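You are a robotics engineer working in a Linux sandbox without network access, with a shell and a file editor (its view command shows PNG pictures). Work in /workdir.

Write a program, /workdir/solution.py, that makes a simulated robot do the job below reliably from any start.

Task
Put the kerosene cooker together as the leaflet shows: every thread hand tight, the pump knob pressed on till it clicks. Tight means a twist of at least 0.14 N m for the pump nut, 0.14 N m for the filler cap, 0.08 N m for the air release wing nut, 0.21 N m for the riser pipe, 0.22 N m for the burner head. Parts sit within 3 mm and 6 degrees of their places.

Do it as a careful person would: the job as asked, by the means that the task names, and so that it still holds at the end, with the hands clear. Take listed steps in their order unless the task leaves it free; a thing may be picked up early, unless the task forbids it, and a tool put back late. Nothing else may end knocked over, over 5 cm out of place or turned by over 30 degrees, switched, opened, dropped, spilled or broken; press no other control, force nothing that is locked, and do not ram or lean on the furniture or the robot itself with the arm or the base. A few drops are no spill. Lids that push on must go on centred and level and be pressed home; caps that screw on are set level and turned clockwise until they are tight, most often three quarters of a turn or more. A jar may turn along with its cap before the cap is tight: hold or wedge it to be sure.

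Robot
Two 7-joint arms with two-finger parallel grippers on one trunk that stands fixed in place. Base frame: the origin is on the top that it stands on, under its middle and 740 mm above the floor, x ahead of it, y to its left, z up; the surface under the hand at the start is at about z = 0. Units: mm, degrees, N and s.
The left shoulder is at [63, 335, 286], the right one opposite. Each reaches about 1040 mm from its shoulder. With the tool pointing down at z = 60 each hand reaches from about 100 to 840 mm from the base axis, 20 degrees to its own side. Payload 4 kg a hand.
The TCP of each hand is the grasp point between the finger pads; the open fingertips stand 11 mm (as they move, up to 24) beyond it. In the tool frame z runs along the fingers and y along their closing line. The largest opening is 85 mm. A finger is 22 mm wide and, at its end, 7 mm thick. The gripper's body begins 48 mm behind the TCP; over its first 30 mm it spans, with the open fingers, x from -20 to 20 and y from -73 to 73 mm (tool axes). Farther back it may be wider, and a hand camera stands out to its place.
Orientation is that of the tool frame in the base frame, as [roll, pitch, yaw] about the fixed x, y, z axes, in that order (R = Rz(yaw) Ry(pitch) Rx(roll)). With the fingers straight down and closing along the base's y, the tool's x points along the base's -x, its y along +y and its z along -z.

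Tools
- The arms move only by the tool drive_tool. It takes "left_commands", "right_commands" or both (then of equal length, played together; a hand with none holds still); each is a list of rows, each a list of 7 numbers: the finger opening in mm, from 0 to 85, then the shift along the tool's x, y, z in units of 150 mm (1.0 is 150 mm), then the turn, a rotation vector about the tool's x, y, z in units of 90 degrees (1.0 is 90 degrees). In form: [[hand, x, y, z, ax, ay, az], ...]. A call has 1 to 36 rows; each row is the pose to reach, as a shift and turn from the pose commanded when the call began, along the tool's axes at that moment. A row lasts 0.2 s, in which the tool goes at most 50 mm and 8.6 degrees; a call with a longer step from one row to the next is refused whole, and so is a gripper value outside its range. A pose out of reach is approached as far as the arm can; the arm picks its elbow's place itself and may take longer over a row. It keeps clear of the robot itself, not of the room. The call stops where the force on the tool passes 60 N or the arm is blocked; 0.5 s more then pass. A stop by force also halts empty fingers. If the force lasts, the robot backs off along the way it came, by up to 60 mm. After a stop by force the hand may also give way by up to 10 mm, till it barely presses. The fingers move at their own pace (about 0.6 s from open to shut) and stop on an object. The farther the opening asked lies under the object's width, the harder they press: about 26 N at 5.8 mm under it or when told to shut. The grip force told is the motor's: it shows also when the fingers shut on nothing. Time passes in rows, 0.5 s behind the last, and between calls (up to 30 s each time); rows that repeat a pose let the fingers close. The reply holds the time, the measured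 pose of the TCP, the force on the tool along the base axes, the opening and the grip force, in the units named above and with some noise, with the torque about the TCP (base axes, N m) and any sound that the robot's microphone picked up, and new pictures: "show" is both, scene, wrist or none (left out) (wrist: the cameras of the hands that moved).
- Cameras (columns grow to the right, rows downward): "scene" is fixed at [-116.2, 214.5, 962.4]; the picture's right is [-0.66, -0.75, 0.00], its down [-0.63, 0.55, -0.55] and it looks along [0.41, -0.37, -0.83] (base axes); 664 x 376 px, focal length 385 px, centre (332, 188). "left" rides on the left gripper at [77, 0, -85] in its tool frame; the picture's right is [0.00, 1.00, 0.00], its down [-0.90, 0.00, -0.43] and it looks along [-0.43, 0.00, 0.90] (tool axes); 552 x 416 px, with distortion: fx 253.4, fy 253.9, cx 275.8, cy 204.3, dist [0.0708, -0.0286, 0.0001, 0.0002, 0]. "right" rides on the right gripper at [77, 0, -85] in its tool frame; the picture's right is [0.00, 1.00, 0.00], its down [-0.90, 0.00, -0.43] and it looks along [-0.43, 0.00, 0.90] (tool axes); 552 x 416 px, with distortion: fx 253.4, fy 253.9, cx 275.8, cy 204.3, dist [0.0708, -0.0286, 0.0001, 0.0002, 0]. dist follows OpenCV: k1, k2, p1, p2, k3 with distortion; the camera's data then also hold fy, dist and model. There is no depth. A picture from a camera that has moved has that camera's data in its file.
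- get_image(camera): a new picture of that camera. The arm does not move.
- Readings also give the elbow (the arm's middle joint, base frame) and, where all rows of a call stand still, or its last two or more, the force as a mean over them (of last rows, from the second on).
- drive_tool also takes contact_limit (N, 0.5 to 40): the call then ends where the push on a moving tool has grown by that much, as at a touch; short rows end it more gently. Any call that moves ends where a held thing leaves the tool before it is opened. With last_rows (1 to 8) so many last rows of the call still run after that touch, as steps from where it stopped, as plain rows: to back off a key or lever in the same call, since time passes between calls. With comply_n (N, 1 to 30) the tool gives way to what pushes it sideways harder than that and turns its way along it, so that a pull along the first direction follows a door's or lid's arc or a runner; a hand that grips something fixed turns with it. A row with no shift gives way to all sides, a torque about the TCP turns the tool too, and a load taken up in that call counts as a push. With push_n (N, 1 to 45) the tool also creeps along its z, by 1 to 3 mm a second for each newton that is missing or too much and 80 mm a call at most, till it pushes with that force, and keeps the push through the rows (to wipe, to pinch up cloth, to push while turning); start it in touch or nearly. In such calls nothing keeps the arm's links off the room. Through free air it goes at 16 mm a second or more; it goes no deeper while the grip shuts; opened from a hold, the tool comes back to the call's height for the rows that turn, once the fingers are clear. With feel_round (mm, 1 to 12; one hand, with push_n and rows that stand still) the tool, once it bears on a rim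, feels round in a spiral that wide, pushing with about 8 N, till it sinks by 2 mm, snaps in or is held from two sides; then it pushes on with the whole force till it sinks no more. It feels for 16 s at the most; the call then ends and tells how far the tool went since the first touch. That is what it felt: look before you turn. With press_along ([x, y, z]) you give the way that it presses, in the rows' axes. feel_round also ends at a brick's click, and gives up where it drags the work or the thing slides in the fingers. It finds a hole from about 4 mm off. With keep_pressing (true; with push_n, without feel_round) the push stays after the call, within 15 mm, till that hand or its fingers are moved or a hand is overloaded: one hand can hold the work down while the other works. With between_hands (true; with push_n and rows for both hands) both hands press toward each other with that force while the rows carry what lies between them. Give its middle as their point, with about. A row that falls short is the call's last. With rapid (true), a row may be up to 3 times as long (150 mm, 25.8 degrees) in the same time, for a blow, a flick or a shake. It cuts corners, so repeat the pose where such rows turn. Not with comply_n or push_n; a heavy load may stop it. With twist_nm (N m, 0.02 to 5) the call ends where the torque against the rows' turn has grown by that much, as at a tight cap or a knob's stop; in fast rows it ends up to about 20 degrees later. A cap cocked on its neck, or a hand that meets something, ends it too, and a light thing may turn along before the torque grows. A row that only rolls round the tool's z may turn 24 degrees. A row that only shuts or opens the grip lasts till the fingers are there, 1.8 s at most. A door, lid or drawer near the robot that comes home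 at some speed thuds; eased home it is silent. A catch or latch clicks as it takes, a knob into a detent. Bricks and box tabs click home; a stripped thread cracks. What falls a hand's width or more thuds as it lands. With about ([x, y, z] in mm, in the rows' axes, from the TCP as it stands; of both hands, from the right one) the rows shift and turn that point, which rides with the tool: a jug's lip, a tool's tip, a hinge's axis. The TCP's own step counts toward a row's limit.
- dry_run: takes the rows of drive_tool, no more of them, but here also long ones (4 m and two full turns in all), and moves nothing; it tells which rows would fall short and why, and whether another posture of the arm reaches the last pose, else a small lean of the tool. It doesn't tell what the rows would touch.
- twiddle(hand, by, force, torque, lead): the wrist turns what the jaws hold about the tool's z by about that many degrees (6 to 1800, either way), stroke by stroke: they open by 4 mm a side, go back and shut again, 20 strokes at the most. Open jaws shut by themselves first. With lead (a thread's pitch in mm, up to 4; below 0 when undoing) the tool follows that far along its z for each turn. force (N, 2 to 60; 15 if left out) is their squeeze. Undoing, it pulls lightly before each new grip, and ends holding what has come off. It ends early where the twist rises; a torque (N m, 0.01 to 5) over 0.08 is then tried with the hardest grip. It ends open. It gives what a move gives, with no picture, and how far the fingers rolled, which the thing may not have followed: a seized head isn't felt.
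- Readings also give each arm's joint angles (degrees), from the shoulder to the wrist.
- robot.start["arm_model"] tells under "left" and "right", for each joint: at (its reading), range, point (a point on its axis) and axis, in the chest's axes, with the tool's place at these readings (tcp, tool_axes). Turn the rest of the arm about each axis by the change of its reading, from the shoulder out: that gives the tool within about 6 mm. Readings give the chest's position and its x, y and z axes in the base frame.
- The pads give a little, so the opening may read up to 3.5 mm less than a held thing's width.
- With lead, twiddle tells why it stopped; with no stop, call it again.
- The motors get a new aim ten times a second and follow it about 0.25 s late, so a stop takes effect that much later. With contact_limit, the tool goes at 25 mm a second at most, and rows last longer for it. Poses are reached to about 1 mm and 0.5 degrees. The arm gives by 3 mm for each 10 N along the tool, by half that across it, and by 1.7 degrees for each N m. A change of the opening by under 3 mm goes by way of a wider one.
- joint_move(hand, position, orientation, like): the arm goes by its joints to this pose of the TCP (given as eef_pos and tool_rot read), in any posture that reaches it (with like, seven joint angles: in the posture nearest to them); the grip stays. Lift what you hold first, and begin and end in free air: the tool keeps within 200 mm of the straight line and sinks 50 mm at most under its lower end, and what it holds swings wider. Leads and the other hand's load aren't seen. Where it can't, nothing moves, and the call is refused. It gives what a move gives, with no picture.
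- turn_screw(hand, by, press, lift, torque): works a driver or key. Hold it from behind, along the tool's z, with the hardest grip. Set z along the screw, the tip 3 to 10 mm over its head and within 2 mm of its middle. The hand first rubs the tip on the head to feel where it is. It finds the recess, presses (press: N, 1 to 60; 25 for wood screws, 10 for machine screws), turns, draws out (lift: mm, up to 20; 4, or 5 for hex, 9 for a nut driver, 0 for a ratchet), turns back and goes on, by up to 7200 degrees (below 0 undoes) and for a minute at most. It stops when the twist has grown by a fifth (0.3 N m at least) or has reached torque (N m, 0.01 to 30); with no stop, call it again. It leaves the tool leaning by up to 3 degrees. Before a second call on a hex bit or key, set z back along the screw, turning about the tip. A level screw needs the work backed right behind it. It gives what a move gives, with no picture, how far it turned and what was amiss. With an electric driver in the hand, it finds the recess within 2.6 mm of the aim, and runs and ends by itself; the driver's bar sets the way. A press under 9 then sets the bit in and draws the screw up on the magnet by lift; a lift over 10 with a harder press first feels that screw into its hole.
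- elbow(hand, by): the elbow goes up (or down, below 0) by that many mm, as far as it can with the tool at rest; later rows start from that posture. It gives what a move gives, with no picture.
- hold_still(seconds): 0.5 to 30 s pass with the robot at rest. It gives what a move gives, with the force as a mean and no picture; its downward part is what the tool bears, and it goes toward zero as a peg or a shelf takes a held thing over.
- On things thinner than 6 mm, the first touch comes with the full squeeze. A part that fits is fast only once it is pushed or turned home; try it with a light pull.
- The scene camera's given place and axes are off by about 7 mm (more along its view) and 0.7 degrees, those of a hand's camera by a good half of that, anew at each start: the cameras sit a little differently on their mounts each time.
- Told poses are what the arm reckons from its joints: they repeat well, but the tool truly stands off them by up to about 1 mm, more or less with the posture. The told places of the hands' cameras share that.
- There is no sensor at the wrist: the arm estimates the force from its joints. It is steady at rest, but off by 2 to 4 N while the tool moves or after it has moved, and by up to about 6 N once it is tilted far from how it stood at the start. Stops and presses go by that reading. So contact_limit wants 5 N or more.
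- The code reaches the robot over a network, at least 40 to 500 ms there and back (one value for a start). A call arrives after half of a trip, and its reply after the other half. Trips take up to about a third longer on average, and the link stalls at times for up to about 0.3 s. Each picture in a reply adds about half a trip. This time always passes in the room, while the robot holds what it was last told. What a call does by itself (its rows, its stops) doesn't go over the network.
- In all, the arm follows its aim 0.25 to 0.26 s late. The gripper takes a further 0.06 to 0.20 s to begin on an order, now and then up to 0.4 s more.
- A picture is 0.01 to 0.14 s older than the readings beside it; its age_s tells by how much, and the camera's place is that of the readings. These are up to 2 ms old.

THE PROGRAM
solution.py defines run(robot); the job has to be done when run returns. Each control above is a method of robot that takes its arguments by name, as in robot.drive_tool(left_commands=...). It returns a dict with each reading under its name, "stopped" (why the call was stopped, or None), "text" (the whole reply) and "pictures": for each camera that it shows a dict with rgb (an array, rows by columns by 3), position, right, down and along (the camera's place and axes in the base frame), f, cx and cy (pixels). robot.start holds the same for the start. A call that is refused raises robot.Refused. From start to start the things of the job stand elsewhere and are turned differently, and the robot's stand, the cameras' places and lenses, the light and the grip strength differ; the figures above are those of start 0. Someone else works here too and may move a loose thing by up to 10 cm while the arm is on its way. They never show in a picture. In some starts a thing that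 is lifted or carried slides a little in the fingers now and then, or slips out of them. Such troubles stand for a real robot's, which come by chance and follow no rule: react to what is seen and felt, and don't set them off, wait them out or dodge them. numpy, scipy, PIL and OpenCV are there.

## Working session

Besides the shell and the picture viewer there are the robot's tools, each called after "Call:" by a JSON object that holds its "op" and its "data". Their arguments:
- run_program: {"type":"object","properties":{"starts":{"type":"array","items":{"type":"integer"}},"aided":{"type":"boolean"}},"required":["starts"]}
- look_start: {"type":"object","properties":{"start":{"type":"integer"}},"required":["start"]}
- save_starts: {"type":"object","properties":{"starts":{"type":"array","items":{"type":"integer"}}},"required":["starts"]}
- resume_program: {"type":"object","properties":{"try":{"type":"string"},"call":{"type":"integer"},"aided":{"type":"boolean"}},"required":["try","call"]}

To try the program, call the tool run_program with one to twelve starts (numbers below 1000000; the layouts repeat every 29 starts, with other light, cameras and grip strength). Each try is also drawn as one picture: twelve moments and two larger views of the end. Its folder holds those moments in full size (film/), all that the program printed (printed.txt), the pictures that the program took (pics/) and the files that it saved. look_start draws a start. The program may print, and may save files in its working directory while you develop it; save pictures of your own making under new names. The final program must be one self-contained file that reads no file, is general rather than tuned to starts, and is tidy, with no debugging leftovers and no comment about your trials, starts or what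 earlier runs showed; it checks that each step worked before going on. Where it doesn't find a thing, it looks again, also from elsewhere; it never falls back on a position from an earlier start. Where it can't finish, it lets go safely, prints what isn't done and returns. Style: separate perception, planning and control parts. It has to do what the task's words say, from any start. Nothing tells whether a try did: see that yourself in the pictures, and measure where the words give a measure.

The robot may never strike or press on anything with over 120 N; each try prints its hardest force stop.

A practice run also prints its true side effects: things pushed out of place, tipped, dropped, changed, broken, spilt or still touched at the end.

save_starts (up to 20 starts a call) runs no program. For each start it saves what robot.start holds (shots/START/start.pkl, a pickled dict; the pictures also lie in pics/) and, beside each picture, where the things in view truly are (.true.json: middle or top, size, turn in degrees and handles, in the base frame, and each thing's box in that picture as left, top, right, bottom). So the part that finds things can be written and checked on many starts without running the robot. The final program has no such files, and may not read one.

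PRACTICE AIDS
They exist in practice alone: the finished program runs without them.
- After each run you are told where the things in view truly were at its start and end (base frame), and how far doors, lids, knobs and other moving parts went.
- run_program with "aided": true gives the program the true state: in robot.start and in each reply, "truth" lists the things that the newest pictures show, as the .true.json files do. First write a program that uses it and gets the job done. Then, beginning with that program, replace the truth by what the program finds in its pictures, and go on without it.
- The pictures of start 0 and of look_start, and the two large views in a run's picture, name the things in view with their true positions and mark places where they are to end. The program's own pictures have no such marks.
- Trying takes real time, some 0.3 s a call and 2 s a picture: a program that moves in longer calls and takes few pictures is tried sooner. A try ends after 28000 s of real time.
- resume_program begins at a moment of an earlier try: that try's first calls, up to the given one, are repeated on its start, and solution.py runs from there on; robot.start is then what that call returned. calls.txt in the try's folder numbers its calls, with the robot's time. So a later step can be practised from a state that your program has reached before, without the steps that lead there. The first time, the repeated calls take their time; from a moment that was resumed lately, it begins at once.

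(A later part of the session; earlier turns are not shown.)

```bash
cd /workdir && cat src/e_find.py
```

```text
SURE, LIKELY, FAIR, DOUBTFUL, MISSING = 0.52, 0.4, 0.33, 0.25, 0.13     # grades of a thing's quality


def likeness(colours, colour):
    """How well colours fit one that glare may wash out or shade deepen, from 0 to 1."""
    tint = np.array(colour[:2])
    depth = np.clip(colours[..., :2] @ tint / (tint @ tint), 0.55, 1.35)
    off = np.linalg.norm(colours[..., :2] - depth[..., None] * tint, axis=-1) / (0.08 + 0.11 * np.linalg.norm(tint))
    return np.exp(-0.5 * off ** 2 - 0.5 * ((colours[..., 2] - colour[2]) / 0.65) ** 2)


def surroundings(colours, radius):
    """The median of the colours around each pixel."""
    return (cv2.medianBlur(np.uint8(np.clip(colours * 80 + 128, 0, 255)), 2 * radius + 1) - 127.5) / 80


class Chart:
    """Pictures laid out on the table around a point, as seen from above."""

    def __init__(self, views, middle, radius, step=3.0):
        self.views, self.step = views, step
        count = len(span(radius, step))
        self.cells = (lattice(span(radius, step), span(radius, step), [0]) + [*middle[:2], 0]).reshape(count, count, 3)

    def layers(self, height):
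        """For each view: the rows and columns that it covers, their colours, and which of them it shows well."""
        for view in self.views:
            steep = np.linalg.norm(self.cells[..., :2] - view.eye[:2], axis=-1) < 1.25 * (view.eye[2] - height)
            if steep.sum() > 100:
                window = ndimage.find_objects(steep.astype(int))[0]
                pixels = view.project(self.cells[window] + height * Z)
                yield window, sample(view.colour, pixels), steep[window] & view.shows(pixels)

    def blend(self, height, measure):
        """The mean of a measure over the views, in which the lower values count more: what one view hides, another shows."""
        total, weight = np.zeros((2, *self.cells.shape[:2]), np.float32)
        for window, colours, shown in self.layers(height):
            total[window] += shown * np.sqrt(measure(colours, shown))
            weight[window] += shown
        return (total / (weight + 0.15)) ** 2

    def oddness(self, colours, shown):
        """How much each cell differs from its surroundings."""
        filled = np.where(shown[..., None], colours, colours[tuple(ndimage.distance_transform_edt(~shown, return_indices=True)[1])])
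        return contrast(colours, surroundings(filled, int(42 / self.step)), (0.16, 0.16, 0.4))

    def peaks(self, score, apart, least):
        tops = np.argwhere((score == ndimage.maximum_filter(score, int(2 * apart / self.step))) & (score > least))
        return [(score[tuple(top)], self.cells[tuple(top)]) for top in tops]

    def outline_poses(self, kind, height, period):
        """The two poses in which the outline of a large thing best covers its colour, and nothing else of that colour."""
        alike = self.blend(height, lambda colours, _: likeness(colours, kind.colour))
        half, found = int((kind.radius + 25) / self.step), []
        for spin in np.arange(0, period, 5):
            pose = turn(Z, spin)
            inside = np.zeros((2 * half + 1,) * 2, np.uint8)
            inside[tuple(np.round(carry(pose, kind.points)[:, :2] / self.step).astype(int).T + half)] = 1
            inside = cv2.morphologyEx(inside, cv2.MORPH_CLOSE, disc(2))
            rim = cv2.dilate(inside, disc(int(18 / self.step))) - inside
            score = cv2.filter2D(alike, -1, np.float32(inside / inside.sum() - 0.7 * rim / rim.sum()), borderType=cv2.BORDER_CONSTANT)
            found += [(value, shift(*cell) @ pose) for value, cell in self.peaks(score, 60, 0.5 * score.max() + 0.01)]
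        poses = []
        for _, pose in sorted(found, key=lambda entry: -entry[0]):
            if all(flat_distance(carry(pose, kind.middle), carry(other, kind.middle)) > 60 for other in poses):
                poses.append(pose)
        return poses[:2]


def floor_under(points, scenery, kinds=(BOARD,)):
    """The height of the table, or of the flat things of some kinds, under each point."""
    floor = np.zeros(len(points))
    for thing in scenery:
        if thing.kind in kinds:
            floor[thing.kind.solids[0].distance(carry(inverse(thing.pose), points) * [1, 1, 0] + Z) < 0] = thing.kind.height
    return floor


def settled(kind, pose, scenery):
    """The pose raised or lowered until the thing touches the table or the board."""
    points = carry(pose, kind.points)
    return shift(z=(floor_under(points, scenery) - points[:, 2]).max()) @ pose


def lies_flat(thing, scenery):
    """Whether a thing is so low that only fingertips that touch the ground can catch it."""
    return (thing.points[:, 2] - floor_under(thing.points, scenery)).max() < 5


def blockers(view, kind, pose, scenery):
    """The bodies that may stand between a camera and a thing."""
    sight = beads([carry(pose, kind.middle), view.eye], 15)
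    return [thing.body for thing in scenery if thing.kind not in (BOARD, STAND)
            and np.linalg.norm(sight - thing.middle, axis=1).min() < thing.kind.radius + kind.radius]


def best_views(views, kind, pose, scenery, count):
    """The views that show most of a thing, favouring near ones and different directions."""
    points, worth = carry(pose, kind.hull[::max(1, len(kind.hull) // 24)]), {}
    for view in views:
        seen = view.shows(view.project(points)) & (carry(inverse(view.pose), points)[:, 2] > 30)
        if seen.mean() > 0.4:
            seen &= ~hidden(points, view.eye, blockers(view, kind, pose, scenery))
            worth[view] = seen.mean() ** 2 / np.linalg.norm(view.eye - points.mean(0))
    chosen = []
    while worth and len(chosen) < count:
        chosen.append(max(worth, key=worth.get))
        worth = {view: value * min(1.0, 0.6 + angle_between(view.eye - points.mean(0), chosen[-1].eye - points.mean(0)) / 60)
                 for view, value in worth.items() if view is not chosen[-1] and value > 0.3 * worth[chosen[-1]]}
    return chosen


def slide_to_edges(views, kind, pose, reach, scenery):
    """The pose shifted along the table to where its edges fit best, and how well they do."""
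    pixel = max(np.linalg.norm(view.eye - pose[:3, 3]) / view.focal[0] for view in views)
    step = max(1.5 * pixel, reach / 14)
    trials = shifted(pose, lattice(span(reach, step), span(reach, step), [0]))
    spacing = max(3.0, kind.radius / pixel / 8)
    sums, counts = zip(*(edge_match(view, kind.solids, pose, trials, blockers(view, kind, pose, scenery), spacing) for view in views))
    match = sum(sums) / (sum(counts) + 10)
    if kind.polished:
        match += 0.5 * np.mean([sheen_match(view, kind, pose, trials) for view in views], axis=0)
    return trials[np.argmax(match)], match.max()


def colour_match(views, kind, pose, scenery):
    """The share of a thing's visible surface that has its colour."""
    every = max(1, len(kind.skin[0]) // 250)
    points, normals = carry(pose, kind.skin[0][::every]), kind.skin[1][::every] @ pose[:3, :3].T
    total = weight = 0.0
    for view in views:
        facing, pixels = (unit(view.eye - points) * normals).sum(1), view.project(points)
        rgb = sample(view.rgb, pixels)
        seen = (facing > 0.3) & view.shows(pixels) & (rgb.min(1) < 235)
        seen[seen] = ~hidden((points + 0.3 * normals)[seen], view.eye, [(kind.solids, pose), *blockers(view, kind, pose, scenery)])
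        glaring = rgb[seen].max(1) > 245
        total += facing[seen] @ np.maximum(likeness(sample(view.colour, pixels[seen]), kind.colour), 0.35 * glaring)
        weight += facing[seen].sum()
    return (total + 1) / (weight + 4)


def refine(views, kind, pose, scenery, slack, sigmas=(2.5, 1.5, 1.0, 0.8), pivot=None):
    """Fit a thing's pose to the pictures; `slack` gives its freedom along and about the base's axes."""
    centre = shift(*carry(pose, kind.middle if pivot is None else pivot))
    front = {view: blockers(view, kind, pose, scenery) for view in views}

    def moved(values):
        return centre @ nudge(values) @ inverse(centre) @ pose

    fit = fit_edges(lambda values: [(view, kind.solids, moved(values), front[view]) for view in views], np.zeros(6), slack, sigmas)
    return moved(fit.values), fit


def appraise(views, kind, pose, scenery, slack, piece=None, **options):
    """The thing at its fitted pose; its quality joins what its edges and its colour say, and whether it could lie there."""
    pose, fit = refine(views, kind, pose, scenery, slack, **options)
    if kind.polished:
        colour = np.clip(0.2 + 1.35 * np.mean([sheen_match(view, kind, pose, pose[None])[0] for view in views]), 0.2, 1.15)
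    else:
        colour = min(1.0, 0.35 + 1.3 * colour_match(views, piece or kind, pose, scenery))
    sunk = np.mean(floor_under(carry(pose, kind.hull), scenery) > carry(pose, kind.hull)[:, 2] + 5) if kind in SMALL_PARTS else 0
    return Thing(kind, pose, colour * fit.support * fit.count / (fit.count + 15) * (0.75 if sunk > 0.1 else 1), fit.count)


def board_edge(kind, spot, scenery):
    """The share of the ground around a part that is board, and the direction in which that lies."""
    reach = np.linalg.norm(kind.hull[kind.hull[:, 2] < 1, :2], axis=1).max() + 8
    ring = np.array([bearing(side) for side in range(0, 360, 6)])
    raised = floor_under(spot + reach * ring, scenery) > 0
    return raised.mean(), unit(ring[raised].sum(0))


def level_poses(kind, spot, scenery):
    """The ways in which a part may stand at a spot, upright or upside down."""
    share, _ = board_edge(kind, spot, scenery)
    floors = [0.0] * bool(share < 1) + [BOARD.height] * bool(share > 0)
    if kind is WASHER and share > 0:
        floors.append(BOARD.height + STAND.height)
    spins = np.arange(0, kind.period, 20) if kind.period else [0]
    return [shift(*spot[:2], floor + kind.middle[2]) @ turn(Z, spin) @ turn(X, tilt) @ shift(*-kind.middle)
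            for tilt in kind.rests if tilt in (0, 180) for spin in spins for floor in floors]


def odd_poses(kind, spot, scenery):
    """The ways in which a part may lie on its side at a spot, or lean on the board's edge."""
    ways = [turn(Z, spin) @ turn(X, tilt) for tilt in kind.rests if tilt not in (0, 180)
            for spin in np.linspace(0, 360, int(1.1 * kind.radius), endpoint=False)]
    share, uphill = board_edge(kind, spot, scenery)
    if 0 < share < 0.65:
        ways += [turn(np.cross(uphill, Z), tilt) for tilt in (11, 18, 26)]
    return [settled(kind, shift(*spot[:2]) @ axes @ shift(*-kind.middle), scenery) for axes in ways]


def identify(views, kind, spot, scenery, level):
    """The best account of a small part near a spot, standing level or not; None if there is none."""
    views = best_views(views, kind, settled(kind, shift(*spot[:2]), scenery), scenery, 4)
    poses = (level_poses if level else odd_poses)(kind, spot * [1, 1, 0], scenery) if views else []
    reach = 14 + kind.radius * (0.45 if level else 0.1)
    trials = sorted((slide_to_edges(views, kind, pose, reach, scenery) for pose in poses), key=lambda trial: -trial[1])
    slack = [3, 3, 0.3, 0.01, 0.01, 12] if level else [3, 3, 1.5, 6, 6, 12]
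    return likeliest(appraise(views, kind, pose, scenery, slack) for pose, match in trials[:3] if match > max(0.1, 0.75 * trials[0][1]))


def credible(thing):
    """Whether the pictures show a thing well enough; thin rods show few edges."""
    return thing.quality > (DOUBTFUL if thing.kind in RODS else FAIR)


def likeliest(things):
    return max(filter(None, things), key=lambda thing: thing.evidence, default=None)


def find_large(views, chart, kind, scenery, known=()):
    """The likeliest pose of a large thing that stands level on the table, or None; it may still be at a known one."""
    height, spins = {TANK: (55, span(180, 6)), BOARD: (8, span(6, 2)), RACK: (38, span(6, 2)), PAN_SUPPORT: (4, span(45, 5))}[kind]
    things = []
    for pose in (*known, *chart.outline_poses(kind, height, 90 if kind is TANK else kind.period)):
        seen = best_views(views, kind, pose, scenery, 5)
        if seen:
            pose = max((slide_to_edges(seen[:3], kind, pose @ turn(Z, spin), 18, scenery) for spin in spins), key=lambda trial: trial[1])[0]
            things.append(appraise(seen, kind, pose, scenery, [4, 4, 0.01, 0.01, 0.01, 3], sigmas=(3, 2, 1.5, 1, 0.8)))
    return max(things, key=lambda thing: thing.quality, default=None)


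def in_rack(thing, scenery):
    """Whether a rod stands in a hole of the rod holder."""
    return any(cdist([thing.pose[:3, 3]], carry(rack.pose, RACK_HOLES)).min() < 10 for rack in scenery if rack.kind is RACK)


def free_holes(scenery):
    """The feet of the holes of the rod holder in which nothing is known to stand."""
    return [foot for rack in scenery if rack.kind is RACK for foot in carry(rack.pose, RACK_HOLES)
            if all(flat_distance(thing.pose[:3, 3], foot) > 20 for thing in scenery if thing.kind in RODS)]


def standing_rod(views, kind, foot, scenery):
    """The account of a rod that stands in a hole, or None."""
    pose = shift(*foot)
    views = best_views(views, kind, pose, scenery, 4)
    if not views:
        return None
    leans = np.array([pose @ turn([*lean, 0]) for lean in lattice(span(5, 0.5), span(5, 0.5))])
    match = sum(edge_match(view, kind.solids, pose, leans, blockers(view, kind, pose, scenery), 4)[0] for view in views)
    best = np.argmax(match * (1 - 0.03 * np.array([tilt_of(lean) for lean in leans])))
    return appraise(views, kind, leans[best], scenery, [1.5, 1.5, 0.3, 1, 1, 0.01], pivot=(0, 0, 0))


def find_rods(views, rack, scenery, earlier):
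    """What stands in each hole of the rod holder; where the pictures don't show that, what did earlier, or else perhaps a leg."""
    rods, unmoved = [], any(thing.kind is RACK and flat_distance(thing.middle, rack.middle) < 8 for thing in earlier)
    for foot in carry(rack.pose, RACK_HOLES):
        accounts = [standing_rod(views, kind, foot, scenery) for kind in RODS]
        rod = all(accounts) and likeliest(accounts)
        if rod and rod.quality > DOUBTFUL:
            rods.append(rod)
        elif not rod or rod.quality > MISSING or rod.edges < 60:
            rods += [old for old in earlier if old.kind in RODS and flat_distance(old.middle, foot) < 20] if unmoved else [Thing(LEG, shift(*foot), 0.0)]
    return rods


class RodSighting:
    """Where in space the views agree on something slender that isn't known yet, and on its having a rod's colour."""

    def __init__(self, views, kind, scenery):
        self.length, self.maps = kind.height, {}
        self.known = cKDTree(np.concatenate([thing.points for thing in scenery if thing.quality > 0]))
        self.others = cKDTree(np.concatenate([thing.points for thing in scenery if thing.quality > 0 and thing.kind not in (BOARD, RACK)]))
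        for view in views:
            slender = contrast(view.colour, surroundings(view.colour, 12), (0.12, 0.12, 0.25)) * (view.open > 0)
            self.maps[view] = np.float32(np.dstack([slender, cv2.GaussianBlur(slender * likeness(view.colour, RODS[kind].colour), (0, 0), 2.5)]))

    def agreement(self, points):
        total, weight = np.zeros((*points.shape[:-1], 2)), np.zeros(points.shape[:-1])
        for view, image in self.maps.items():
            steep = np.linalg.norm(points[..., :2] - view.eye[:2], axis=-1) < 1.5 * (view.eye[2] - points[..., 2])
            pixels = view.project(points[steep])
            total[steep] += np.sqrt(sample(image, pixels))
            weight[steep] += view.shows(pixels)
        return (total / (weight[..., None] + 0.7)) ** 2

    def is_new(self, points):
        return self.others.query(points, distance_upper_bound=7)[0] > 7

    def seeds(self, middle, radius, count):
        """Separate points on lines of sight to the colour, each where the other views bear it out best."""
        found = []
        for view, image in self.maps.items():
            coloured = np.ascontiguousarray(image[..., 1])
            tops = np.argwhere((coloured == cv2.dilate(coloured, disc(3))) & (coloured > 0.15))
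            tops = tops[np.argsort(-coloured[tuple(tops.T)])[:200], ::-1]
            rays = np.stack([view.on_plane(tops, height) for height in np.arange(5, min(0.7 * self.length, view.eye[2] - 30), 2)], 1)
            found.append(rays[np.arange(len(rays)), self.agreement(rays)[..., 1].argmax(1)])
        points = np.concatenate(found)
        scores = self.agreement(points)[:, 1] * self.is_new(points) * (np.linalg.norm(points[:, :2] - middle[:2], axis=1) < radius)
        for _ in range(count):
            if scores.max(initial=0) > 0.05:
                seed = points[np.argmax(scores)]
                scores[np.linalg.norm(points - seed, axis=1) < 0.2 * self.length] = 0
                yield seed

    def line_through(self, seed, slopes):
        """The middle and direction of the best stretch of a rod's length through a point that rests on something with both halves."""
        slope, spin = np.radians(lattice(slopes, np.arange(0, 360, 3))).T
        ways = np.c_[np.cos(slope) * np.cos(spin), np.cos(slope) * np.sin(spin), np.sin(slope)]
        points = seed + span(self.length, self.length / 12)[:, None] * ways[:, None]
        scores = np.where(points[..., 2] < 0, -1, self.agreement(points).sum(-1) * self.is_new(points))
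        rests = ndimage.minimum_filter1d(np.minimum(self.known.query(points, distance_upper_bound=12)[0], points[..., 2]), 5, axis=1) < 12
        scores = ndimage.uniform_filter1d(scores, 13, axis=1, mode="constant") * np.roll(rests, 4, axis=1) * np.roll(rests, -4, axis=1)
        best = np.unravel_index(np.argmax(scores), scores.shape)
        return points[best], ways[best[0]]


def rod_poses(kind, sighting, seed, scenery):
    """The ways in which a rod may stand, lie or lean so that it passes through a point."""
    def along(centre, way, tilt):
        return shift(*centre) @ turn(Z, heading(way)) @ turn(Y, tilt) @ shift(*-kind.middle)

    foot = seed * [1, 1, 0] + floor_under(seed[None], scenery, (BOARD, RACK)) * Z
    centre, way = sighting.line_through(foot + 5 * Z, [0])
    poses = [shift(*foot), *(settled(kind, along(centre, end, kind.rests[0]), scenery) for end in (way, -way))]
    if kind is LEG:
        centre, way = sighting.line_through(seed, np.arange(3, 72, 3))
        poses += [along(centre, end, angle_between(end, Z)) for end in (way, -way)]
    return poses


def fit_rod(views, kind, pose, scenery):
    """The account of a rod near a pose, outside the rod holder."""
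    if tilt_of(pose) < 10:
        pose = slide_to_edges(views, kind, pose, 10, scenery)[0]
        return appraise(views, kind, pose, scenery, [3, 3, 0.3, 0.3, 0.3, 0.01], RODS[kind], pivot=(0, 0, 0))
    free = 0.3 if abs(tilt_of(pose) - kind.rests[0]) < 1 else 3
    middle = shift(*carry(pose, kind.middle))
    pose = max((slide_to_edges(views, kind, middle @ turn(Z, spin) @ inverse(middle) @ pose, 10, scenery) for spin in span(6, 3)),
               key=lambda trial: trial[1])[0]
    trials = shifted(pose, np.outer(span(0.15 * kind.height, 1), pose[:3, 2]))
    match = sum(edge_match(view, kind.solids, pose, trials, blockers(view, kind, pose, scenery), 1.5)[0] for view in views)
    return appraise(views, kind, trials[np.argmax(match)], scenery, [3, 3, free, free, free, 3], RODS[kind], sigmas=(4, 2.5, 1.5, 1, 0.8))


def find_stray_rod(views, kind, middle, radius, scenery):
    """The likeliest pose of a rod within a radius of a point, other than the known ones; or None."""
    sighting, things = RodSighting(views, kind, scenery), []
    for seed in sighting.seeds(middle, radius, 12):
        for pose in rod_poses(kind, sighting, seed, scenery):
            seen = best_views(views, kind, pose, scenery, 4)
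            things += [fit_rod(seen, kind, pose, scenery)] if seen else []
    return likeliest(thing for thing in things if sighting.is_new(thing.middle) and thing.points[:, 2].min() > -6)


def find_small(views, chart, kinds, scenery, is_open, mirages):
    """Match small parts to the places where something of their colour stands out from the table or the board.

    A match counts for less far from the parts board, and where a mirage of its kind was seen before."""
    def plausibility(kind, spot):
        astray = min((flat_distance(spot, thing.middle) for thing in scenery if thing.kind is BOARD), default=0)
        doubts = sum(mirage.kind is kind and flat_distance(mirage.middle, spot) < 35 for mirage in mirages)
        return 0.7 ** (doubts + np.clip((astray - 400) / 250, 0, 1))

    def account(kind, spot, level):
        thing = identify(views, kind, spot, scenery, level)
        if thing:
            thing.quality *= plausibility(kind, thing.middle)
        return thing

    def blurred(height, measure, size):
        return cv2.GaussianBlur(chart.blend(height, measure), (0, 0), size / chart.step)

    odd, untried = {height: blurred(height, chart.oddness, 7) for height in (10, 24)}, {}
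    for kind in kinds:
        alike = {height: blurred(height, lambda colours, _: likeness(colours, kind.colour), 5) for height in odd}
        peaks = chart.peaks(np.maximum(*(odd[height] * alike[height] for height in odd)), 20, 0.03)
        spots = [cell for _, cell in sorted(peaks, key=lambda peak: -peak[0] * plausibility(kind, peak[1]) ** 2) if is_open(cell)]
        untried[kind] = {True: spots, False: spots}
    found, offers = [], []
    for level, count, least in ((True, 7, SURE), (False, 5, SURE), (True, 20, LIKELY), (False, 8, DOUBTFUL)):
        for kind in kinds:
            if all(thing.kind is not kind for thing in found):
                free = [spot for spot in untried[kind][level]
                        if all(flat_distance(spot, thing.middle) > 0.6 * thing.kind.radius + 8 for thing in found)]
                offers += [account(kind, spot, level) for spot in free[:count]]
                untried[kind][level] = free[count:]
        for offer in sorted(filter(None, offers), key=lambda thing: -thing.quality):
            if offer.quality > least and not any(offer.kind is thing.kind or overlap(offer, thing) for thing in found):
                found.append(offer)
    return found


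def overlap(a, b):
    """Whether two small things are too near each other for both to be real."""
    return flat_distance(a.middle, b.middle) < 0.5 * (a.kind.radius + b.kind.radius)


def stand_under(thing, scenery):
    """The little stand that a washer lies on, if it does and that isn't known yet."""
    is_raised = thing.kind is WASHER and BOARD.height + 4 < thing.pose[2, 3] < 2 * BOARD.height + 4
    if not is_raised or any(other.kind is STAND and overlap(other, thing) for other in scenery):
        return []
    return [Thing(STAND, pose_of((*thing.middle[:2], BOARD.height), board.pose[:3, :3])) for board in scenery if board.kind is BOARD]


def find_again(views, thing, scenery):
    """The account that near views give of a part at the place where it is thought to be, or None."""
    kind, pose = thing.kind, thing.pose
    if kind in RODS and in_rack(thing, scenery):
        return standing_rod(views, kind, pose[:3, 3], scenery)
    if kind in RODS:
        same = fit_rod(views, kind, pose, scenery)
        return likeliest([same, same.quality < SURE and len(views) > 1 and find_stray_rod(views, kind, thing.middle, kind.radius + 20, scenery)])
    slack = [3, 3, 0.3, 0.01, 0.01, 5] if thing.is_level or kind is PAN_SUPPORT else [3, 3, 1.5, 4, 4, 5]
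    same, rival = appraise(views, kind, slide_to_edges(views, kind, pose, 10, scenery)[0], scenery, slack), None
    if kind in SMALL_PARTS:
        rival = identify(views, kind, thing.middle, scenery, True)
        if not thing.is_level or likeliest([same, rival]).quality < SURE + 0.1 or 0 < board_edge(kind, thing.middle, scenery)[0] < 1:
            rival = likeliest([rival, identify(views, kind, thing.middle, scenery, False)])
    return rival if rival and rival.evidence > same.evidence * (1 + 0.7 * np.clip(thing.quality - LIKELY, 0, 0.35)) else same


def follow_up(view, thing, scenery):
    """The part as a new near view shows it, along with the earlier ones unless it was moved since; None if it is gone."""
    views = (*thing.views[-3:], view)
    seen = find_again(views, thing, scenery)
    if seen and thing.views:
        latest = appraise([view], thing.kind, seen.pose, scenery, [0.5, 0.5, 0.3, 0.01, 0.01, 0.01]).quality
        alone = find_again([view], thing, scenery) if latest < LIKELY else None
        if latest < MISSING or alone and alone.quality > max(LIKELY, 1.8 * latest):
            seen, views = alone, (view,)
    unmoved = bool(seen) and np.linalg.norm(seen.middle - thing.middle) < 4
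    least = min(LIKELY - 0.05 - 0.1 * thing.quality, 0.8 * thing.quality if thing.views else 1) if unmoved else LIKELY
    if not seen or seen.quality < least:
        return None
    return Thing(seen.kind, seen.pose, max(seen.quality, unmoved * thing.quality), seen.edges, views)


def find_in_hand(view, kind, held, scenery):
    """The account of a part between the pads, in the tool's frame: as it was, slid downward, or turned."""
    def appraised(trials, slack):
        pose = trials[np.argmax(edge_match(view, kind.solids, view.tool @ held, view.tool @ trials, (), 3)[0])]
        fit = fit_edges(lambda v: [(view, kind.solids, view.tool @ nudge(v) @ pose, front)], np.zeros(6), slack, (2, 1.2, 0.8, 0.8), swell=0.3)
        return Thing(kind, nudge(fit.values) @ pose, fit.support, fit.count)

    front, down = blockers(view, kind, view.tool @ held, scenery), unit(-view.tool[2, :3] * [1, 0, 1])
    lean, pitch = 0.15 if kind.radius > 38 else 0.01, min(2.5, 100 / kind.radius)
    pivots = lattice(span(6, 1), np.arange(-8, 17), span(8 * pitch, pitch))
    steady = appraised(held[None], [0.3, 0.3, 0.3, lean, lean, lean])
    slid = appraised(shifted(held, np.outer(np.arange(0 if kind in RODS else -3, 16, 0.5), down)), [0.2, 0.3, 0.8, lean, lean, lean])
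    turned = appraised(np.array([shift(x, 0, z) @ turn(Y, angle) @ held for x, z, angle in pivots]), [1, 0.3, 1, lean, 1, lean])
    chance = 1 / math.sqrt(steady.edges + 1)
    handicaps = {steady: 0.02 if kind is LEG else 0, slid: 0 if kind is LEG else 0.5 * chance, turned: 0.2 if kind in RODS else 1.2 * chance}
    return max(handicaps, key=lambda thing: thing.quality - handicaps[thing])


def find_cooker(view, tank, parts, others):
    """The account of the tank, near its last pose; `parts` are on it, each as (kind, pose on the tank)."""
    def moved(start, values):
        return start @ shift(*values[:3]) @ turn(Z, values[3])

    def appraised(start):
        def scene(values):
            bodies = [(kind.solids, moved(start, values) @ place) for kind, place in [(TANK, np.eye(4)), *parts]]
            return [(view, *body, others + bodies[:k] + bodies[k + 1:]) for k, body in enumerate(bodies)]

        fit = fit_edges(scene, np.zeros(4), [2, 2, 0.2, 1.5], spacing=3.5)
        return Thing(TANK, moved(start, fit.values), fit.support, fit.count)

    tank = shift(z=-tank[2, 3]) @ tank
    found = appraised(tank)
    for reach, turns in ((14, span(12, 2)), (110, span(45, 5))):
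        if found.quality < LIKELY:
            spots = lattice(span(reach - 14, 28), span(reach - 14, 28), [0])
            trials = [slide_to_edges([view], TANK, shift(*spot) @ tank @ turn(Z, spin), 14, []) for spot in spots for spin in turns]
            found = max(found, appraised(max(trials, key=lambda trial: trial[1])[0]), key=lambda thing: thing.quality)
    return found


def find_on_cooker(views, kind, seat, scenery):
    """The account of a part that should be on its seat, where it may stand too high or be turned."""
    def matches_at(pose):
        trials = shifted(pose, lattice([0], [0], np.arange(17.0)))
        sums, counts = zip(*(edge_match(view, kind.solids, pose, trials, blockers(view, kind, seat, scenery), 3) for view in views))
        return sum(sums) / (sum(counts) + 10)

    turned = [seat @ turn(Z, spin) for spin in (span(90, 10) if kind.period == 180 else [0])]
    matches = np.array([matches_at(pose) for pose in turned])
    spin, lift = np.unravel_index(np.argmax(matches), matches.shape)
    home, high = (appraise(views, kind, pose, scenery, [0.7, 0.7, 1, 1, 1, 4], pivot=(0, 0, 0))
                  for pose in (turned[np.argmax(matches[:, :2].max(1))], shift(z=lift) @ turned[spin]))
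    return high if high.quality > 1.15 * home.quality + 0.03 else home
```

```bash
cd /workdir && cat src/d_view.py src/c_kinds.py
```

```text
TABLE_TINT = np.float32([0.23, 0.10])


class Lens:
    """Where a camera sits on what carries it, and how it sees the colour of the table."""

    def __init__(self, mount):
        self.mount, self.table = mount, None

    def learn_table(self, views):
        tints = np.concatenate([view.tint[view.open > 0] for view in views])
        self.table = np.median(tints[tints[:, 0] > 0.7 * np.percentile(tints[:, 0], 92)], axis=0)


def camera_pose(picture):
    axes = np.array([picture["right"], picture["down"], picture["along"]]).T
    return pose_of(picture["position"], Rotation.from_matrix(axes).as_matrix())


class View:
    """A picture, with the pose of the tool that carried the camera and the opening of its fingers."""

    def __init__(self, picture, lens, tool=np.eye(4), width=None):
        self.lens, self.tool, self.width = lens, tool, width
        self.focal = np.array([picture["f"], picture.get("fy", picture["f"])])
        self.centre = np.array([picture["cx"], picture["cy"]]) - 0.5
        self.radial = np.array(picture.get("dist", (0, 0)))[:2]
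        self.rgb = cv2.GaussianBlur(np.asarray(picture["rgb"], np.float32), (0, 0), 0.6)
        self.open = np.zeros(self.rgb.shape[:2], np.uint8)
        self.open[3:-3, 3:-3] = 255

    @property
    def pose(self):
        return self.tool @ self.lens.mount

    @property
    def eye(self):
        return self.pose[:3, 3]

    def project(self, points):
        local = carry(inverse(self.pose), points)
        xy = np.clip(local[..., :2] / np.maximum(local[..., 2:], 1e-3), -4, 4)
        r2 = np.minimum((xy ** 2).sum(-1, keepdims=True), 2.2)
        return xy * (1 + self.radial[0] * r2 + self.radial[1] * r2 ** 2) * self.focal + self.centre

    def rays(self, pixels):
        bent = (np.asarray(pixels, float) - self.centre) / self.focal
        xy = bent
        for _ in range(5):
            r2 = (xy ** 2).sum(-1, keepdims=True)
            xy = bent / (1 + self.radial[0] * r2 + self.radial[1] * r2 ** 2)
        return unit(np.concatenate([xy, np.ones_like(xy[..., :1])], -1)) @ self.pose[:3, :3].T

    def on_plane(self, pixels, height):
        rays = self.rays(pixels)
        return self.eye + rays * (height - self.eye[2]) / np.minimum(rays[..., 2:], -1e-3)

    def shows(self, pixels):
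        return sample(self.open, pixels) > 250

    def silhouette(self, clouds, margin):
        """A mask over the convex hulls of some sets of points."""
        mask = np.zeros_like(self.open)
        for cloud in clouds:
            hull = cv2.convexHull(np.round(self.project(cloud) * 8).astype(np.int32))
            cv2.fillConvexPoly(mask, hull, 255, shift=3)
        return cv2.dilate(mask, disc(margin)) > 0

    def mask_fingers(self):
        self.open[self.silhouette([carry(self.tool, plate.corners) for plate in fingers(self.width)], 2)] = 0
        return self

    @property
    def tint(self):
        """The logarithms of green over red and of green over blue."""
        logs = np.log(cv2.GaussianBlur(self.rgb, (0, 0), 1.0) + 6)
        return logs[..., 1:2] - logs[..., ::2]

    @cached_property
    def bare(self):
        """A mask of the bare table: patches of its colour, with the glare that they shade into."""
        green, blue = np.moveaxis(self.tint - self.lens.table * [0, 1], 2, 0).astype(np.float32)
        green /= self.lens.table[0]
        bright = np.log(cv2.GaussianBlur(self.rgb[..., 1], (0, 0), 1.0) + 25)
        steep = [np.hypot(*np.gradient(cv2.GaussianBlur(image, (0, 0), 1.0))) for image in (green, bright)]
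        smooth = self.open * ((green > 0.15) & (np.abs(blue) < 0.17) & (steep[0] < 0.045) & (steep[1] < 0.05))
        count, patches = cv2.connectedComponents(cv2.morphologyEx(smooth, cv2.MORPH_OPEN, disc(3)), connectivity=4)
        sure = ndimage.mean(green > 0.78, patches, np.arange(count)) > 0.3
        sure[0] = False
        return cv2.dilate(np.uint8(255) * sure[patches], disc(1))

    @cached_property
    def colour(self):
        """The tint against grey, and the logarithm of the brightness against that of the table nearby."""
        bright, bare = np.log(self.rgb[..., 1] + 6), np.float32(self.bare[::8, ::8] > 0)
        level = (cv2.GaussianBlur(bare * bright[::8, ::8], (0, 0), 7) + 0.01 * np.median(bright)) / (cv2.GaussianBlur(bare, (0, 0), 7) + 0.01)
        return np.dstack([self.tint - self.lens.table + TABLE_TINT, bright - cv2.resize(level, bright.shape[::-1])]).astype(np.float32)

    @cached_property
    def flow(self):
        """The strength of edges with twice their direction, as two channels."""
        gx, gy = (cv2.Sobel(self.rgb, cv2.CV_32F, *d, scale=0.25) for d in ((1, 0), (0, 1)))
        tensor = np.dstack([(gx * gx - gy * gy).sum(2), 2 * (gx * gy).sum(2)])
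        tensor /= (self.rgb.mean(2, keepdims=True) + 40) ** 2
        tensor /= np.linalg.norm(tensor, axis=2, keepdims=True) + 0.12 ** 2
        return cv2.GaussianBlur(tensor * (self.open[..., None] > 0), (0, 0), 1.0)


def disc(radius):
    return cv2.getStructuringElement(cv2.MORPH_ELLIPSE, (2 * radius + 1,) * 2)


def sample(image, pixels):
    """The image at an array of pixel positions, interpolated."""
    flat = np.asarray(pixels, np.float32).reshape(-1, 2)
    count = len(flat)
    grid = np.zeros((count // 512 + 1, 512, 2), np.float32)
    grid.reshape(-1, 2)[:count] = flat
    values = cv2.remap(image, grid, None, cv2.INTER_LINEAR).reshape(-1, *image.shape[2:])[:count]
    return values.reshape(np.shape(pixels)[:-1] + image.shape[2:])


def contour(view, solids, pose, others=(), spacing=2.5):
    """A body's visible edge points and outward directions (in its own frame), and their pixels and normals in the picture."""
    eye = carry(inverse(pose), view.eye)
    step = spacing * np.linalg.norm(eye) / view.focal[0]
    points, tangents, outward = map(np.concatenate, zip(*(solid.edges(eye, step) for solid in solids)))
    pixels = view.project(carry(pose, points))
    keep = view.shows(pixels)
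    keep[keep] = ~hidden(carry(pose, points + 0.25 * outward)[keep], view.eye, [(solids, pose), *others])
    points, pixels = points[keep], pixels[keep]
    along = unit(view.project(carry(pose, points + 0.1 * tangents[keep])) - pixels)
    return points, outward[keep], pixels, along[:, ::-1] * [1, -1]


def edge_match(view, solids, pose, trials, others, spacing):
    """How well a body's edges meet the picture's at each of some poses near the given one: (sums, count)."""
    points, _, _, normals = contour(view, solids, pose, others, spacing)
    wanted = np.c_[normals[:, 0] ** 2 - normals[:, 1] ** 2, 2 * normals.prod(1)]
    return (sample(view.flow, view.project(spread(trials, points))) * wanted).sum((1, 2)), len(points)


def contrast(colours, others, scale=0.08):
    """How clearly some colours differ from others, from 0 to 1."""
    off = (((colours - others) / scale) ** 2).sum(-1)
    return off / (off + 1)


def sheen_match(view, kind, pose, trials):
    """How well a polished part stands out from plain ground, grey where it mirrors the room, at each of some poses near the given one."""
    (points, normals), eye, body = [values[::5] for values in kind.skin], carry(inverse(pose), view.eye), [(kind.solids, np.eye(4))]
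    sight = unit(eye - points)
    facing = (sight * normals).sum(1, keepdims=True)
    mirror = points[(facing[:, 0] > 0.2) & ((2 * facing * normals - sight) @ pose[2, :3] > 0.25) & ~hidden(points + 0.3 * normals, eye, body)]
    rim, outward = contour(view, kind.solids, pose, spacing=4)[:2]
    halo = rim + (2 + 2 * np.linalg.norm(eye) / view.focal[0]) * outward
    halo = halo[~hidden(halo + 40 * unit(halo - eye), eye, body)]
    if min(len(mirror), len(halo)) < 2:
        return np.zeros(len(trials))
    inside, around = (sample(view.colour, view.project(spread(trials, cloud)))[..., :2] for cloud in (mirror, halo))
    ground, grey = np.median(around, axis=1, keepdims=True), np.exp(-0.5 * (np.linalg.norm(inside, axis=-1) / 0.16) ** 2)
    return (grey * contrast(inside, ground)).mean(1) - np.minimum(contrast(around, ground), contrast(around, WOOD[:2]) + 0.1).mean(1)


def nearest_edges(view, pixels, normals, sigma):
    """For each pixel: how far along its normal the likeliest edge lies, and how clear it is (0 to 1)."""
    steps = span(math.ceil(2.5 * sigma) + 1, 0.5)
    line = pixels[:, None] + steps[:, None] * normals[:, None]
    along = (normals[:, ::-1] * [1, -1])[:, None]
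    profile = sum(sample(view.rgb, line + k * along) for k in (-1, 0, 1)) / 3
    slope = np.linalg.norm(profile[:, 2:] - profile[:, :-2], axis=-1) / (profile[:, 1:-1].mean(-1) + 40)
    before, here, after = slope[:, :-2], slope[:, 1:-1], slope[:, 2:]
    clarity = here ** 2 / (here ** 2 + 0.06 ** 2) * ((here >= before) & (here > after)) * view.shows(line[:, 2:-2])
    best = np.argmax(clarity * here ** 0.25 * np.exp(-0.5 * (steps[2:-2] / sigma) ** 2), axis=1)
    pick = np.arange(len(pixels)), best
    fine = (before[pick] - after[pick]) / np.minimum(before[pick] - 2 * here[pick] + after[pick], -1e-9) / 2
    return steps[2:-2][best] + 0.5 * np.clip(fine, -0.5, 0.5), clarity[pick]


@dataclass
class Fit:
    values: np.ndarray
    support: float      # the share of the model's edges that the pictures confirm
    count: int


def fit_edges(scene, start, slack, sigmas=(3, 2, 1.2, 0.8, 0.8), spacing=2.5, swell=0.01):
    """Adjust some values until the edges of bodies meet those in the pictures.

    scene(values) lists (view, solids, their pose, bodies in front); slack tells how far each value
    is expected to be from its start, and swell how much thicker or thinner the bodies may look."""
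    start, slack = np.append(start, 0.0), np.append(slack, swell)
    values = start.copy()
    miss = clarity = np.zeros(0)
    for sigma in sigmas:
        found = []
        for view, solids, pose, others in scene(values[:-1]):
            points, outward, pixels, normals = contour(view, solids, pose, others, spacing)
            offset, clear = nearest_edges(view, pixels, normals, sigma)
            found.append((points, outward, normals, (pixels * normals).sum(1) + offset, clear))

        def misses(trial):
            return np.concatenate([(view.project(carry(pose, points + trial[-1] * outward)) * normals).sum(1) - goal
                                   for (view, _, pose, _), (points, outward, normals, goal, _) in zip(scene(trial[:-1]), found)])

        clarity, miss = np.concatenate([entry[-1] for entry in found]), misses(values)
        jacobian = np.array([(misses(values + 0.01 * e) - miss) / 0.01 for e in np.eye(len(values))]).T
        for _ in range(4):
            weight = clarity / (1 + (miss / (0.6 * sigma)) ** 2) ** 2
            info = jacobian.T @ (weight[:, None] * jacobian) + np.diag(slack ** -2.0)
            step = -np.linalg.solve(info, jacobian.T @ (weight * miss) + (values - start) / slack ** 2)
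            values, miss = values + step, miss + jacobian @ step
    support = float(np.mean(clarity * np.exp(-0.5 * (miss / 0.8) ** 2))) if len(miss) else 0.0
    return Fit(values[:-1], support, len(miss))


@dataclass(frozen=True)
class Hold:
    """A stretch of a part that the pads can close on, along the z of `frame` and across its y."""
    low: float
    high: float
    width: float
    floor: float                # the fingers stay above this height of the upright part
    frame: tuple = (0, 0)       # its bearing, and how far along its y it lies from the part's axis
    is_round: bool = True
    least: float = 0.2          # the share of it that the pads have to cover
    steepest: float = 60        # the most that the tool may lean from the part's axis to mount it; below 0 if it can't
    is_end: bool = True         # if not, the hand can only come square to the part


@dataclass(frozen=True)
class Thread:
    travel: float       # from resting on the thread to seated
    pitch: float
    tight: float        # N m


@dataclass(eq=False)
class Kind:
    """A kind of thing. Its frame has the origin under its middle and z up when it stands as in the cooker."""
    name: str
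    solids: list
    colour: tuple               # logarithms of green / red and green / blue against grey, and of brightness against the table
    holds: tuple = ()
    rests: tuple = (0,)         # the tilts at which it can lie still
    period: float = 0.0         # the turn about z after which it looks the same; 0 if it is round
    filling: tuple = ()         # solids that take up room but whose edges can't be foretold
    polished: bool = False      # it shows its own colour only where it doesn't mirror the table

    @cached_property
    def skin(self):
        size = np.ptp(skin_of(self.solids, 10)[0], axis=0).prod() ** (1 / 3)
        return skin_of(self.solids, np.clip(size / 14, 2.0, 5.0))

    @cached_property
    def points(self):
        rims = [solid.edges(np.array([1.0, 2.0, height]), 3.0)[0] for solid in self.solids for height in (-900, 900)]
        return np.concatenate([self.skin[0], *rims, *(solid.skin(3.0)[0] for solid in self.filling)])

    @cached_property
    def hull(self):
        return self.points[ConvexHull(self.points).vertices]

    @cached_property
    def height(self):
        return self.points[:, 2].max()

    @cached_property
    def middle(self):
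        return self.height / 2 * Z

    @cached_property
    def radius(self):
        return np.linalg.norm(self.hull - self.middle, axis=1).max()


@dataclass(eq=False)
class Thing:
    kind: Kind
    pose: np.ndarray
    quality: float = 1.0        # how well the pictures bear it out, from 0 to 1
    edges: int = 0              # how many points of its edges they showed
    views: tuple = ()           # the near views among them

    @property
    def is_level(self):
        return min(tilt_of(self.pose), 180 - tilt_of(self.pose)) < 1

    @property
    def evidence(self):
        return self.quality * self.edges ** 0.3 * (1 if tilt_of(self.pose) < 1 else 0.92)

    @property
    def points(self):
        return carry(self.pose, self.kind.points)

    @property
    def middle(self):
        return carry(self.pose, self.kind.middle)

    @property
    def body(self):
        return self.kind.solids, self.pose


BRASS, WOOD, IRON = (-0.27, 0.75, -0.2), (-0.25, 0.28, -0.27), (-0.02, 0.02, -0.6)
PUMP_AT, FILLER_AT, AIR_AT = (54, 0), (-54, 0), (0, -56)
SOCKETS = [tuple(97 * bearing(45 + 90 * k)[:2]) for k in range(4)]

TANK = Kind("tank", [
    post([(70, 10), (80, 14), (84, 20), (85, 28), (85, 50), (83.5, 57), (79, 63), (70, 68), (50, 73), (25, 76), (1, 77)]),
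    post([(14.4, 50), (14.4, 103), (10.5, 103), (10.5, 113), (7.6, 113), (7.6, 52)], PUMP_AT),
    post([(15.6, 50), (15.6, 85), (11.6, 85), (11.6, 95), (8.8, 95), (8.8, 52)], FILLER_AT),
    post([(13, 50), (13, 85.4), (4, 85.4), (4, 93.7)]),
    post([(7.5, 50), (7.5, 85.1), (3, 85.1), (3, 92.4)], AIR_AT),
    *(post([(9.5, 0), (9.5, 75), (7.6, 75), (6, 73), (6, 20)], at) for at in SOCKETS)], BRASS, period=360)
BOARD = Kind("parts board", [Plate(rectangle(-150, 150, 0, 8), -135, 135)], WOOD, period=180)
STAND = Kind("washer's stand", [Plate(rectangle(-15, 15, 0, 8), -6, 6)], WOOD, period=180)
RACK = Kind("rod holder", [Plate(rectangle(-130, 130, 0, 40), -28, 28)], WOOD, period=180)
RACK_HOLES = [(52.0 * k, 0.0, 6.0) for k in range(-2, 3)]

WASHER = Kind("fibre washer", [Lathe(rectangle(5.5, 12.1, 0, 3))], (-0.56, 0.31, -0.28), (Hold(0, 3, 24.2, -2),))
CUP_OUTLINE = [(6.3, 0), (7.4, 3), (7.4, 9.5), (6.6, 13.5)]
CUP = Kind("plunger's leather cup", [post(CUP_OUTLINE)], (-0.45, 0.25, -0.55))
PLUNGER = Kind("pump plunger", [post([*CUP_OUTLINE, (3, 13.5), (3, 78), (1.8, 80)])], (-0.03, 0.05, -0.2),
               (Hold(60, 78, 6, 58, least=0.12, steepest=90),), (93,))
WING_NUT = Kind("air release wing nut", [post([(6.5, 0), (6.5, 13)]), Plate(rectangle(-12.6, 12.6, 13, 28), -2, 2)], BRASS,
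                (Hold(14, 28, 4, 14, is_round=False), Hold(14, 28, 25.2, 1.5, (90, 0), False, 0.12, -1)), (0, 100), 180)
FILLER_CAP = Kind("filler cap", [Lathe([(0, 10), (12, 10), (12, 0), (17.3, 0), (17.3, 14), (14.1, 17), (0, 17)])],
                  (-1.0, 0.1, -0.7), (Hold(0, 14, 34.6, 4),), (0, 90, 180))
PUMP_NUT = Kind("pump nut", [Lathe([(3.1, 10), (11, 10), (11, 0), (15.9, 0), (15.9, 15), (3.1, 15)])], BRASS,
                (Hold(0, 15, 31.8, 3),), (0, 90, 180))
KNOB = Kind("pump knob", [post([(4, 8), (4, 0), (7.6, 0), (7.6, 8.7), (13, 12.3), (13, 20.3), (9.1, 25)])], (-0.02, 0.02, -0.76),
            (Hold(12.3, 20.3, 26, 9),), (0, 68, 90, 180))
RISER = Kind("riser pipe", [post([(13.6, 0), (13.6, 14), (6.7, 14), (6.7, 46.8), (10.4, 46.8), (10.4, 50), (4.4, 50), (4.4, 63)])],
             BRASS, (Hold(0, 14, 27.2, 3),), (0, 94))
DISH = Kind("priming dish", [Lathe([(5.6, 0), (25, 0), (26, 12.7), (24.5, 12.7), (23.6, 2.7), (5.6, 2.7)])], (-0.54, 0.39, -0.4),
            (Hold(0, 13, 52, 2),), (0, 180))
HEAD = Kind("burner head", [post([(11.6, 0), (11.6, 16), (7, 19)]),
                            post([(24.8, 35.6), (24.8, 46.2), (22.3, 46.2), (22.3, 39), (9.1, 39), (9.1, 52.2)])],
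            (-0.2, 0.32, -0.4), (Hold(36, 46, 50, 32),), (0, 71, 162), filling=(post([(10, 18), (17, 25), (17, 36)]),))
INNER_CAP = Kind("inner burner cap", [Lathe([(0, 18), (9.7, 18), (9.7, 0), (13.5, 0), (13.5, 18.4), (8, 20.3), (0, 21)])],
                 (0.04, 0.0, -0.13), (Hold(0, 18.4, 27, 9),), (0, 90, 180), polished=True)
OUTER_CAP = Kind("outer burner cap", [Lathe([(0, 25), (18, 25), (18, 0), (21, 0), (20.2, 25.6), (12, 28.3), (0, 29)])], IRON,
                 (Hold(0, 26, 42, 12),), (0, 90, 180))
LEG = Kind("cooker leg", [post([(6, 0), (6, 185), (3.5, 185), (3.5, 193), (1, 199)])], (0.22, -0.25, -0.7),
           (Hold(155, 182, 12, 155, least=0.15), Hold(86, 113, 12, 86, least=0.3, steepest=90, is_end=False),
            *(Hold(low, low + 27, 12, low, least=0.3, steepest=-1, is_end=False) for low in (120, 52, 18))), (90,))
PAN_SUPPORT = Kind("pan support", [
    Lathe(rectangle(88, 105, 0, 3)), *(Lathe(rectangle(4, 11, 0, 4), at) for at in SOCKETS),
    *(Plate([(88, 3), (104, 3), (104, 22), (40, 22), (40, 13)], -2, 2, turn(Z, 90 * k)) for k in range(4))], IRON,
    tuple(Hold(13, 22, 64, 8, (0, y), False) for y in (-72, 72)), period=90)
RODS = {LEG: LEG, PLUNGER: CUP}     # each with the piece of it whose colour gives it away when it is astray
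SMALL_PARTS = (WASHER, WING_NUT, FILLER_CAP, PUMP_NUT, KNOB, RISER, DISH, HEAD, INNER_CAP, OUTER_CAP)


@dataclass(frozen=True)
class Step:
    """A step of the leaflet; heights are those of the part's foot over the table."""
    kind: Kind
    at: tuple
    entry: float        # clear above what it goes onto
    seat: float         # home
    thread: Thread = None

    @property
    def place(self):
        return shift(*self.at, self.seat)

    @property
    def needs_force(self):
        return self.thread is not None or self.kind is KNOB

    @property
    def give(self):
        """How far above its seat the part may come to rest when it is merely lowered."""
        return self.thread.travel + 2 if self.thread else {KNOB: 8.5, PLUNGER: 20, LEG: 20}.get(self.kind, 4)


STEPS = (Step(WASHER, (0, 0), 94, 86), Step(PLUNGER, PUMP_AT, 113, 78),
         Step(WING_NUT, AIR_AT, 93, 86, Thread(6.0, 1.0, 0.08)), Step(FILLER_CAP, FILLER_AT, 95, 86, Thread(4.5, 1.5, 0.14)),
         Step(PUMP_NUT, PUMP_AT, 158, 104, Thread(4.5, 1.5, 0.14)), Step(KNOB, PUMP_AT, 158, 149),
         Step(RISER, (0, 0), 94, 89, Thread(4.5, 1.5, 0.21)), Step(DISH, (0, 0), 152, 139),
         Step(HEAD, (0, 0), 152, 141, Thread(4.58, 1.5, 0.22)), Step(INNER_CAP, (0, 0), 193, 181), Step(OUTER_CAP, (0, 0), 202, 181),
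         *(Step(LEG, at, 75, 30) for at in SOCKETS), Step(PAN_SUPPORT, (0, 0), 229, 216))
```

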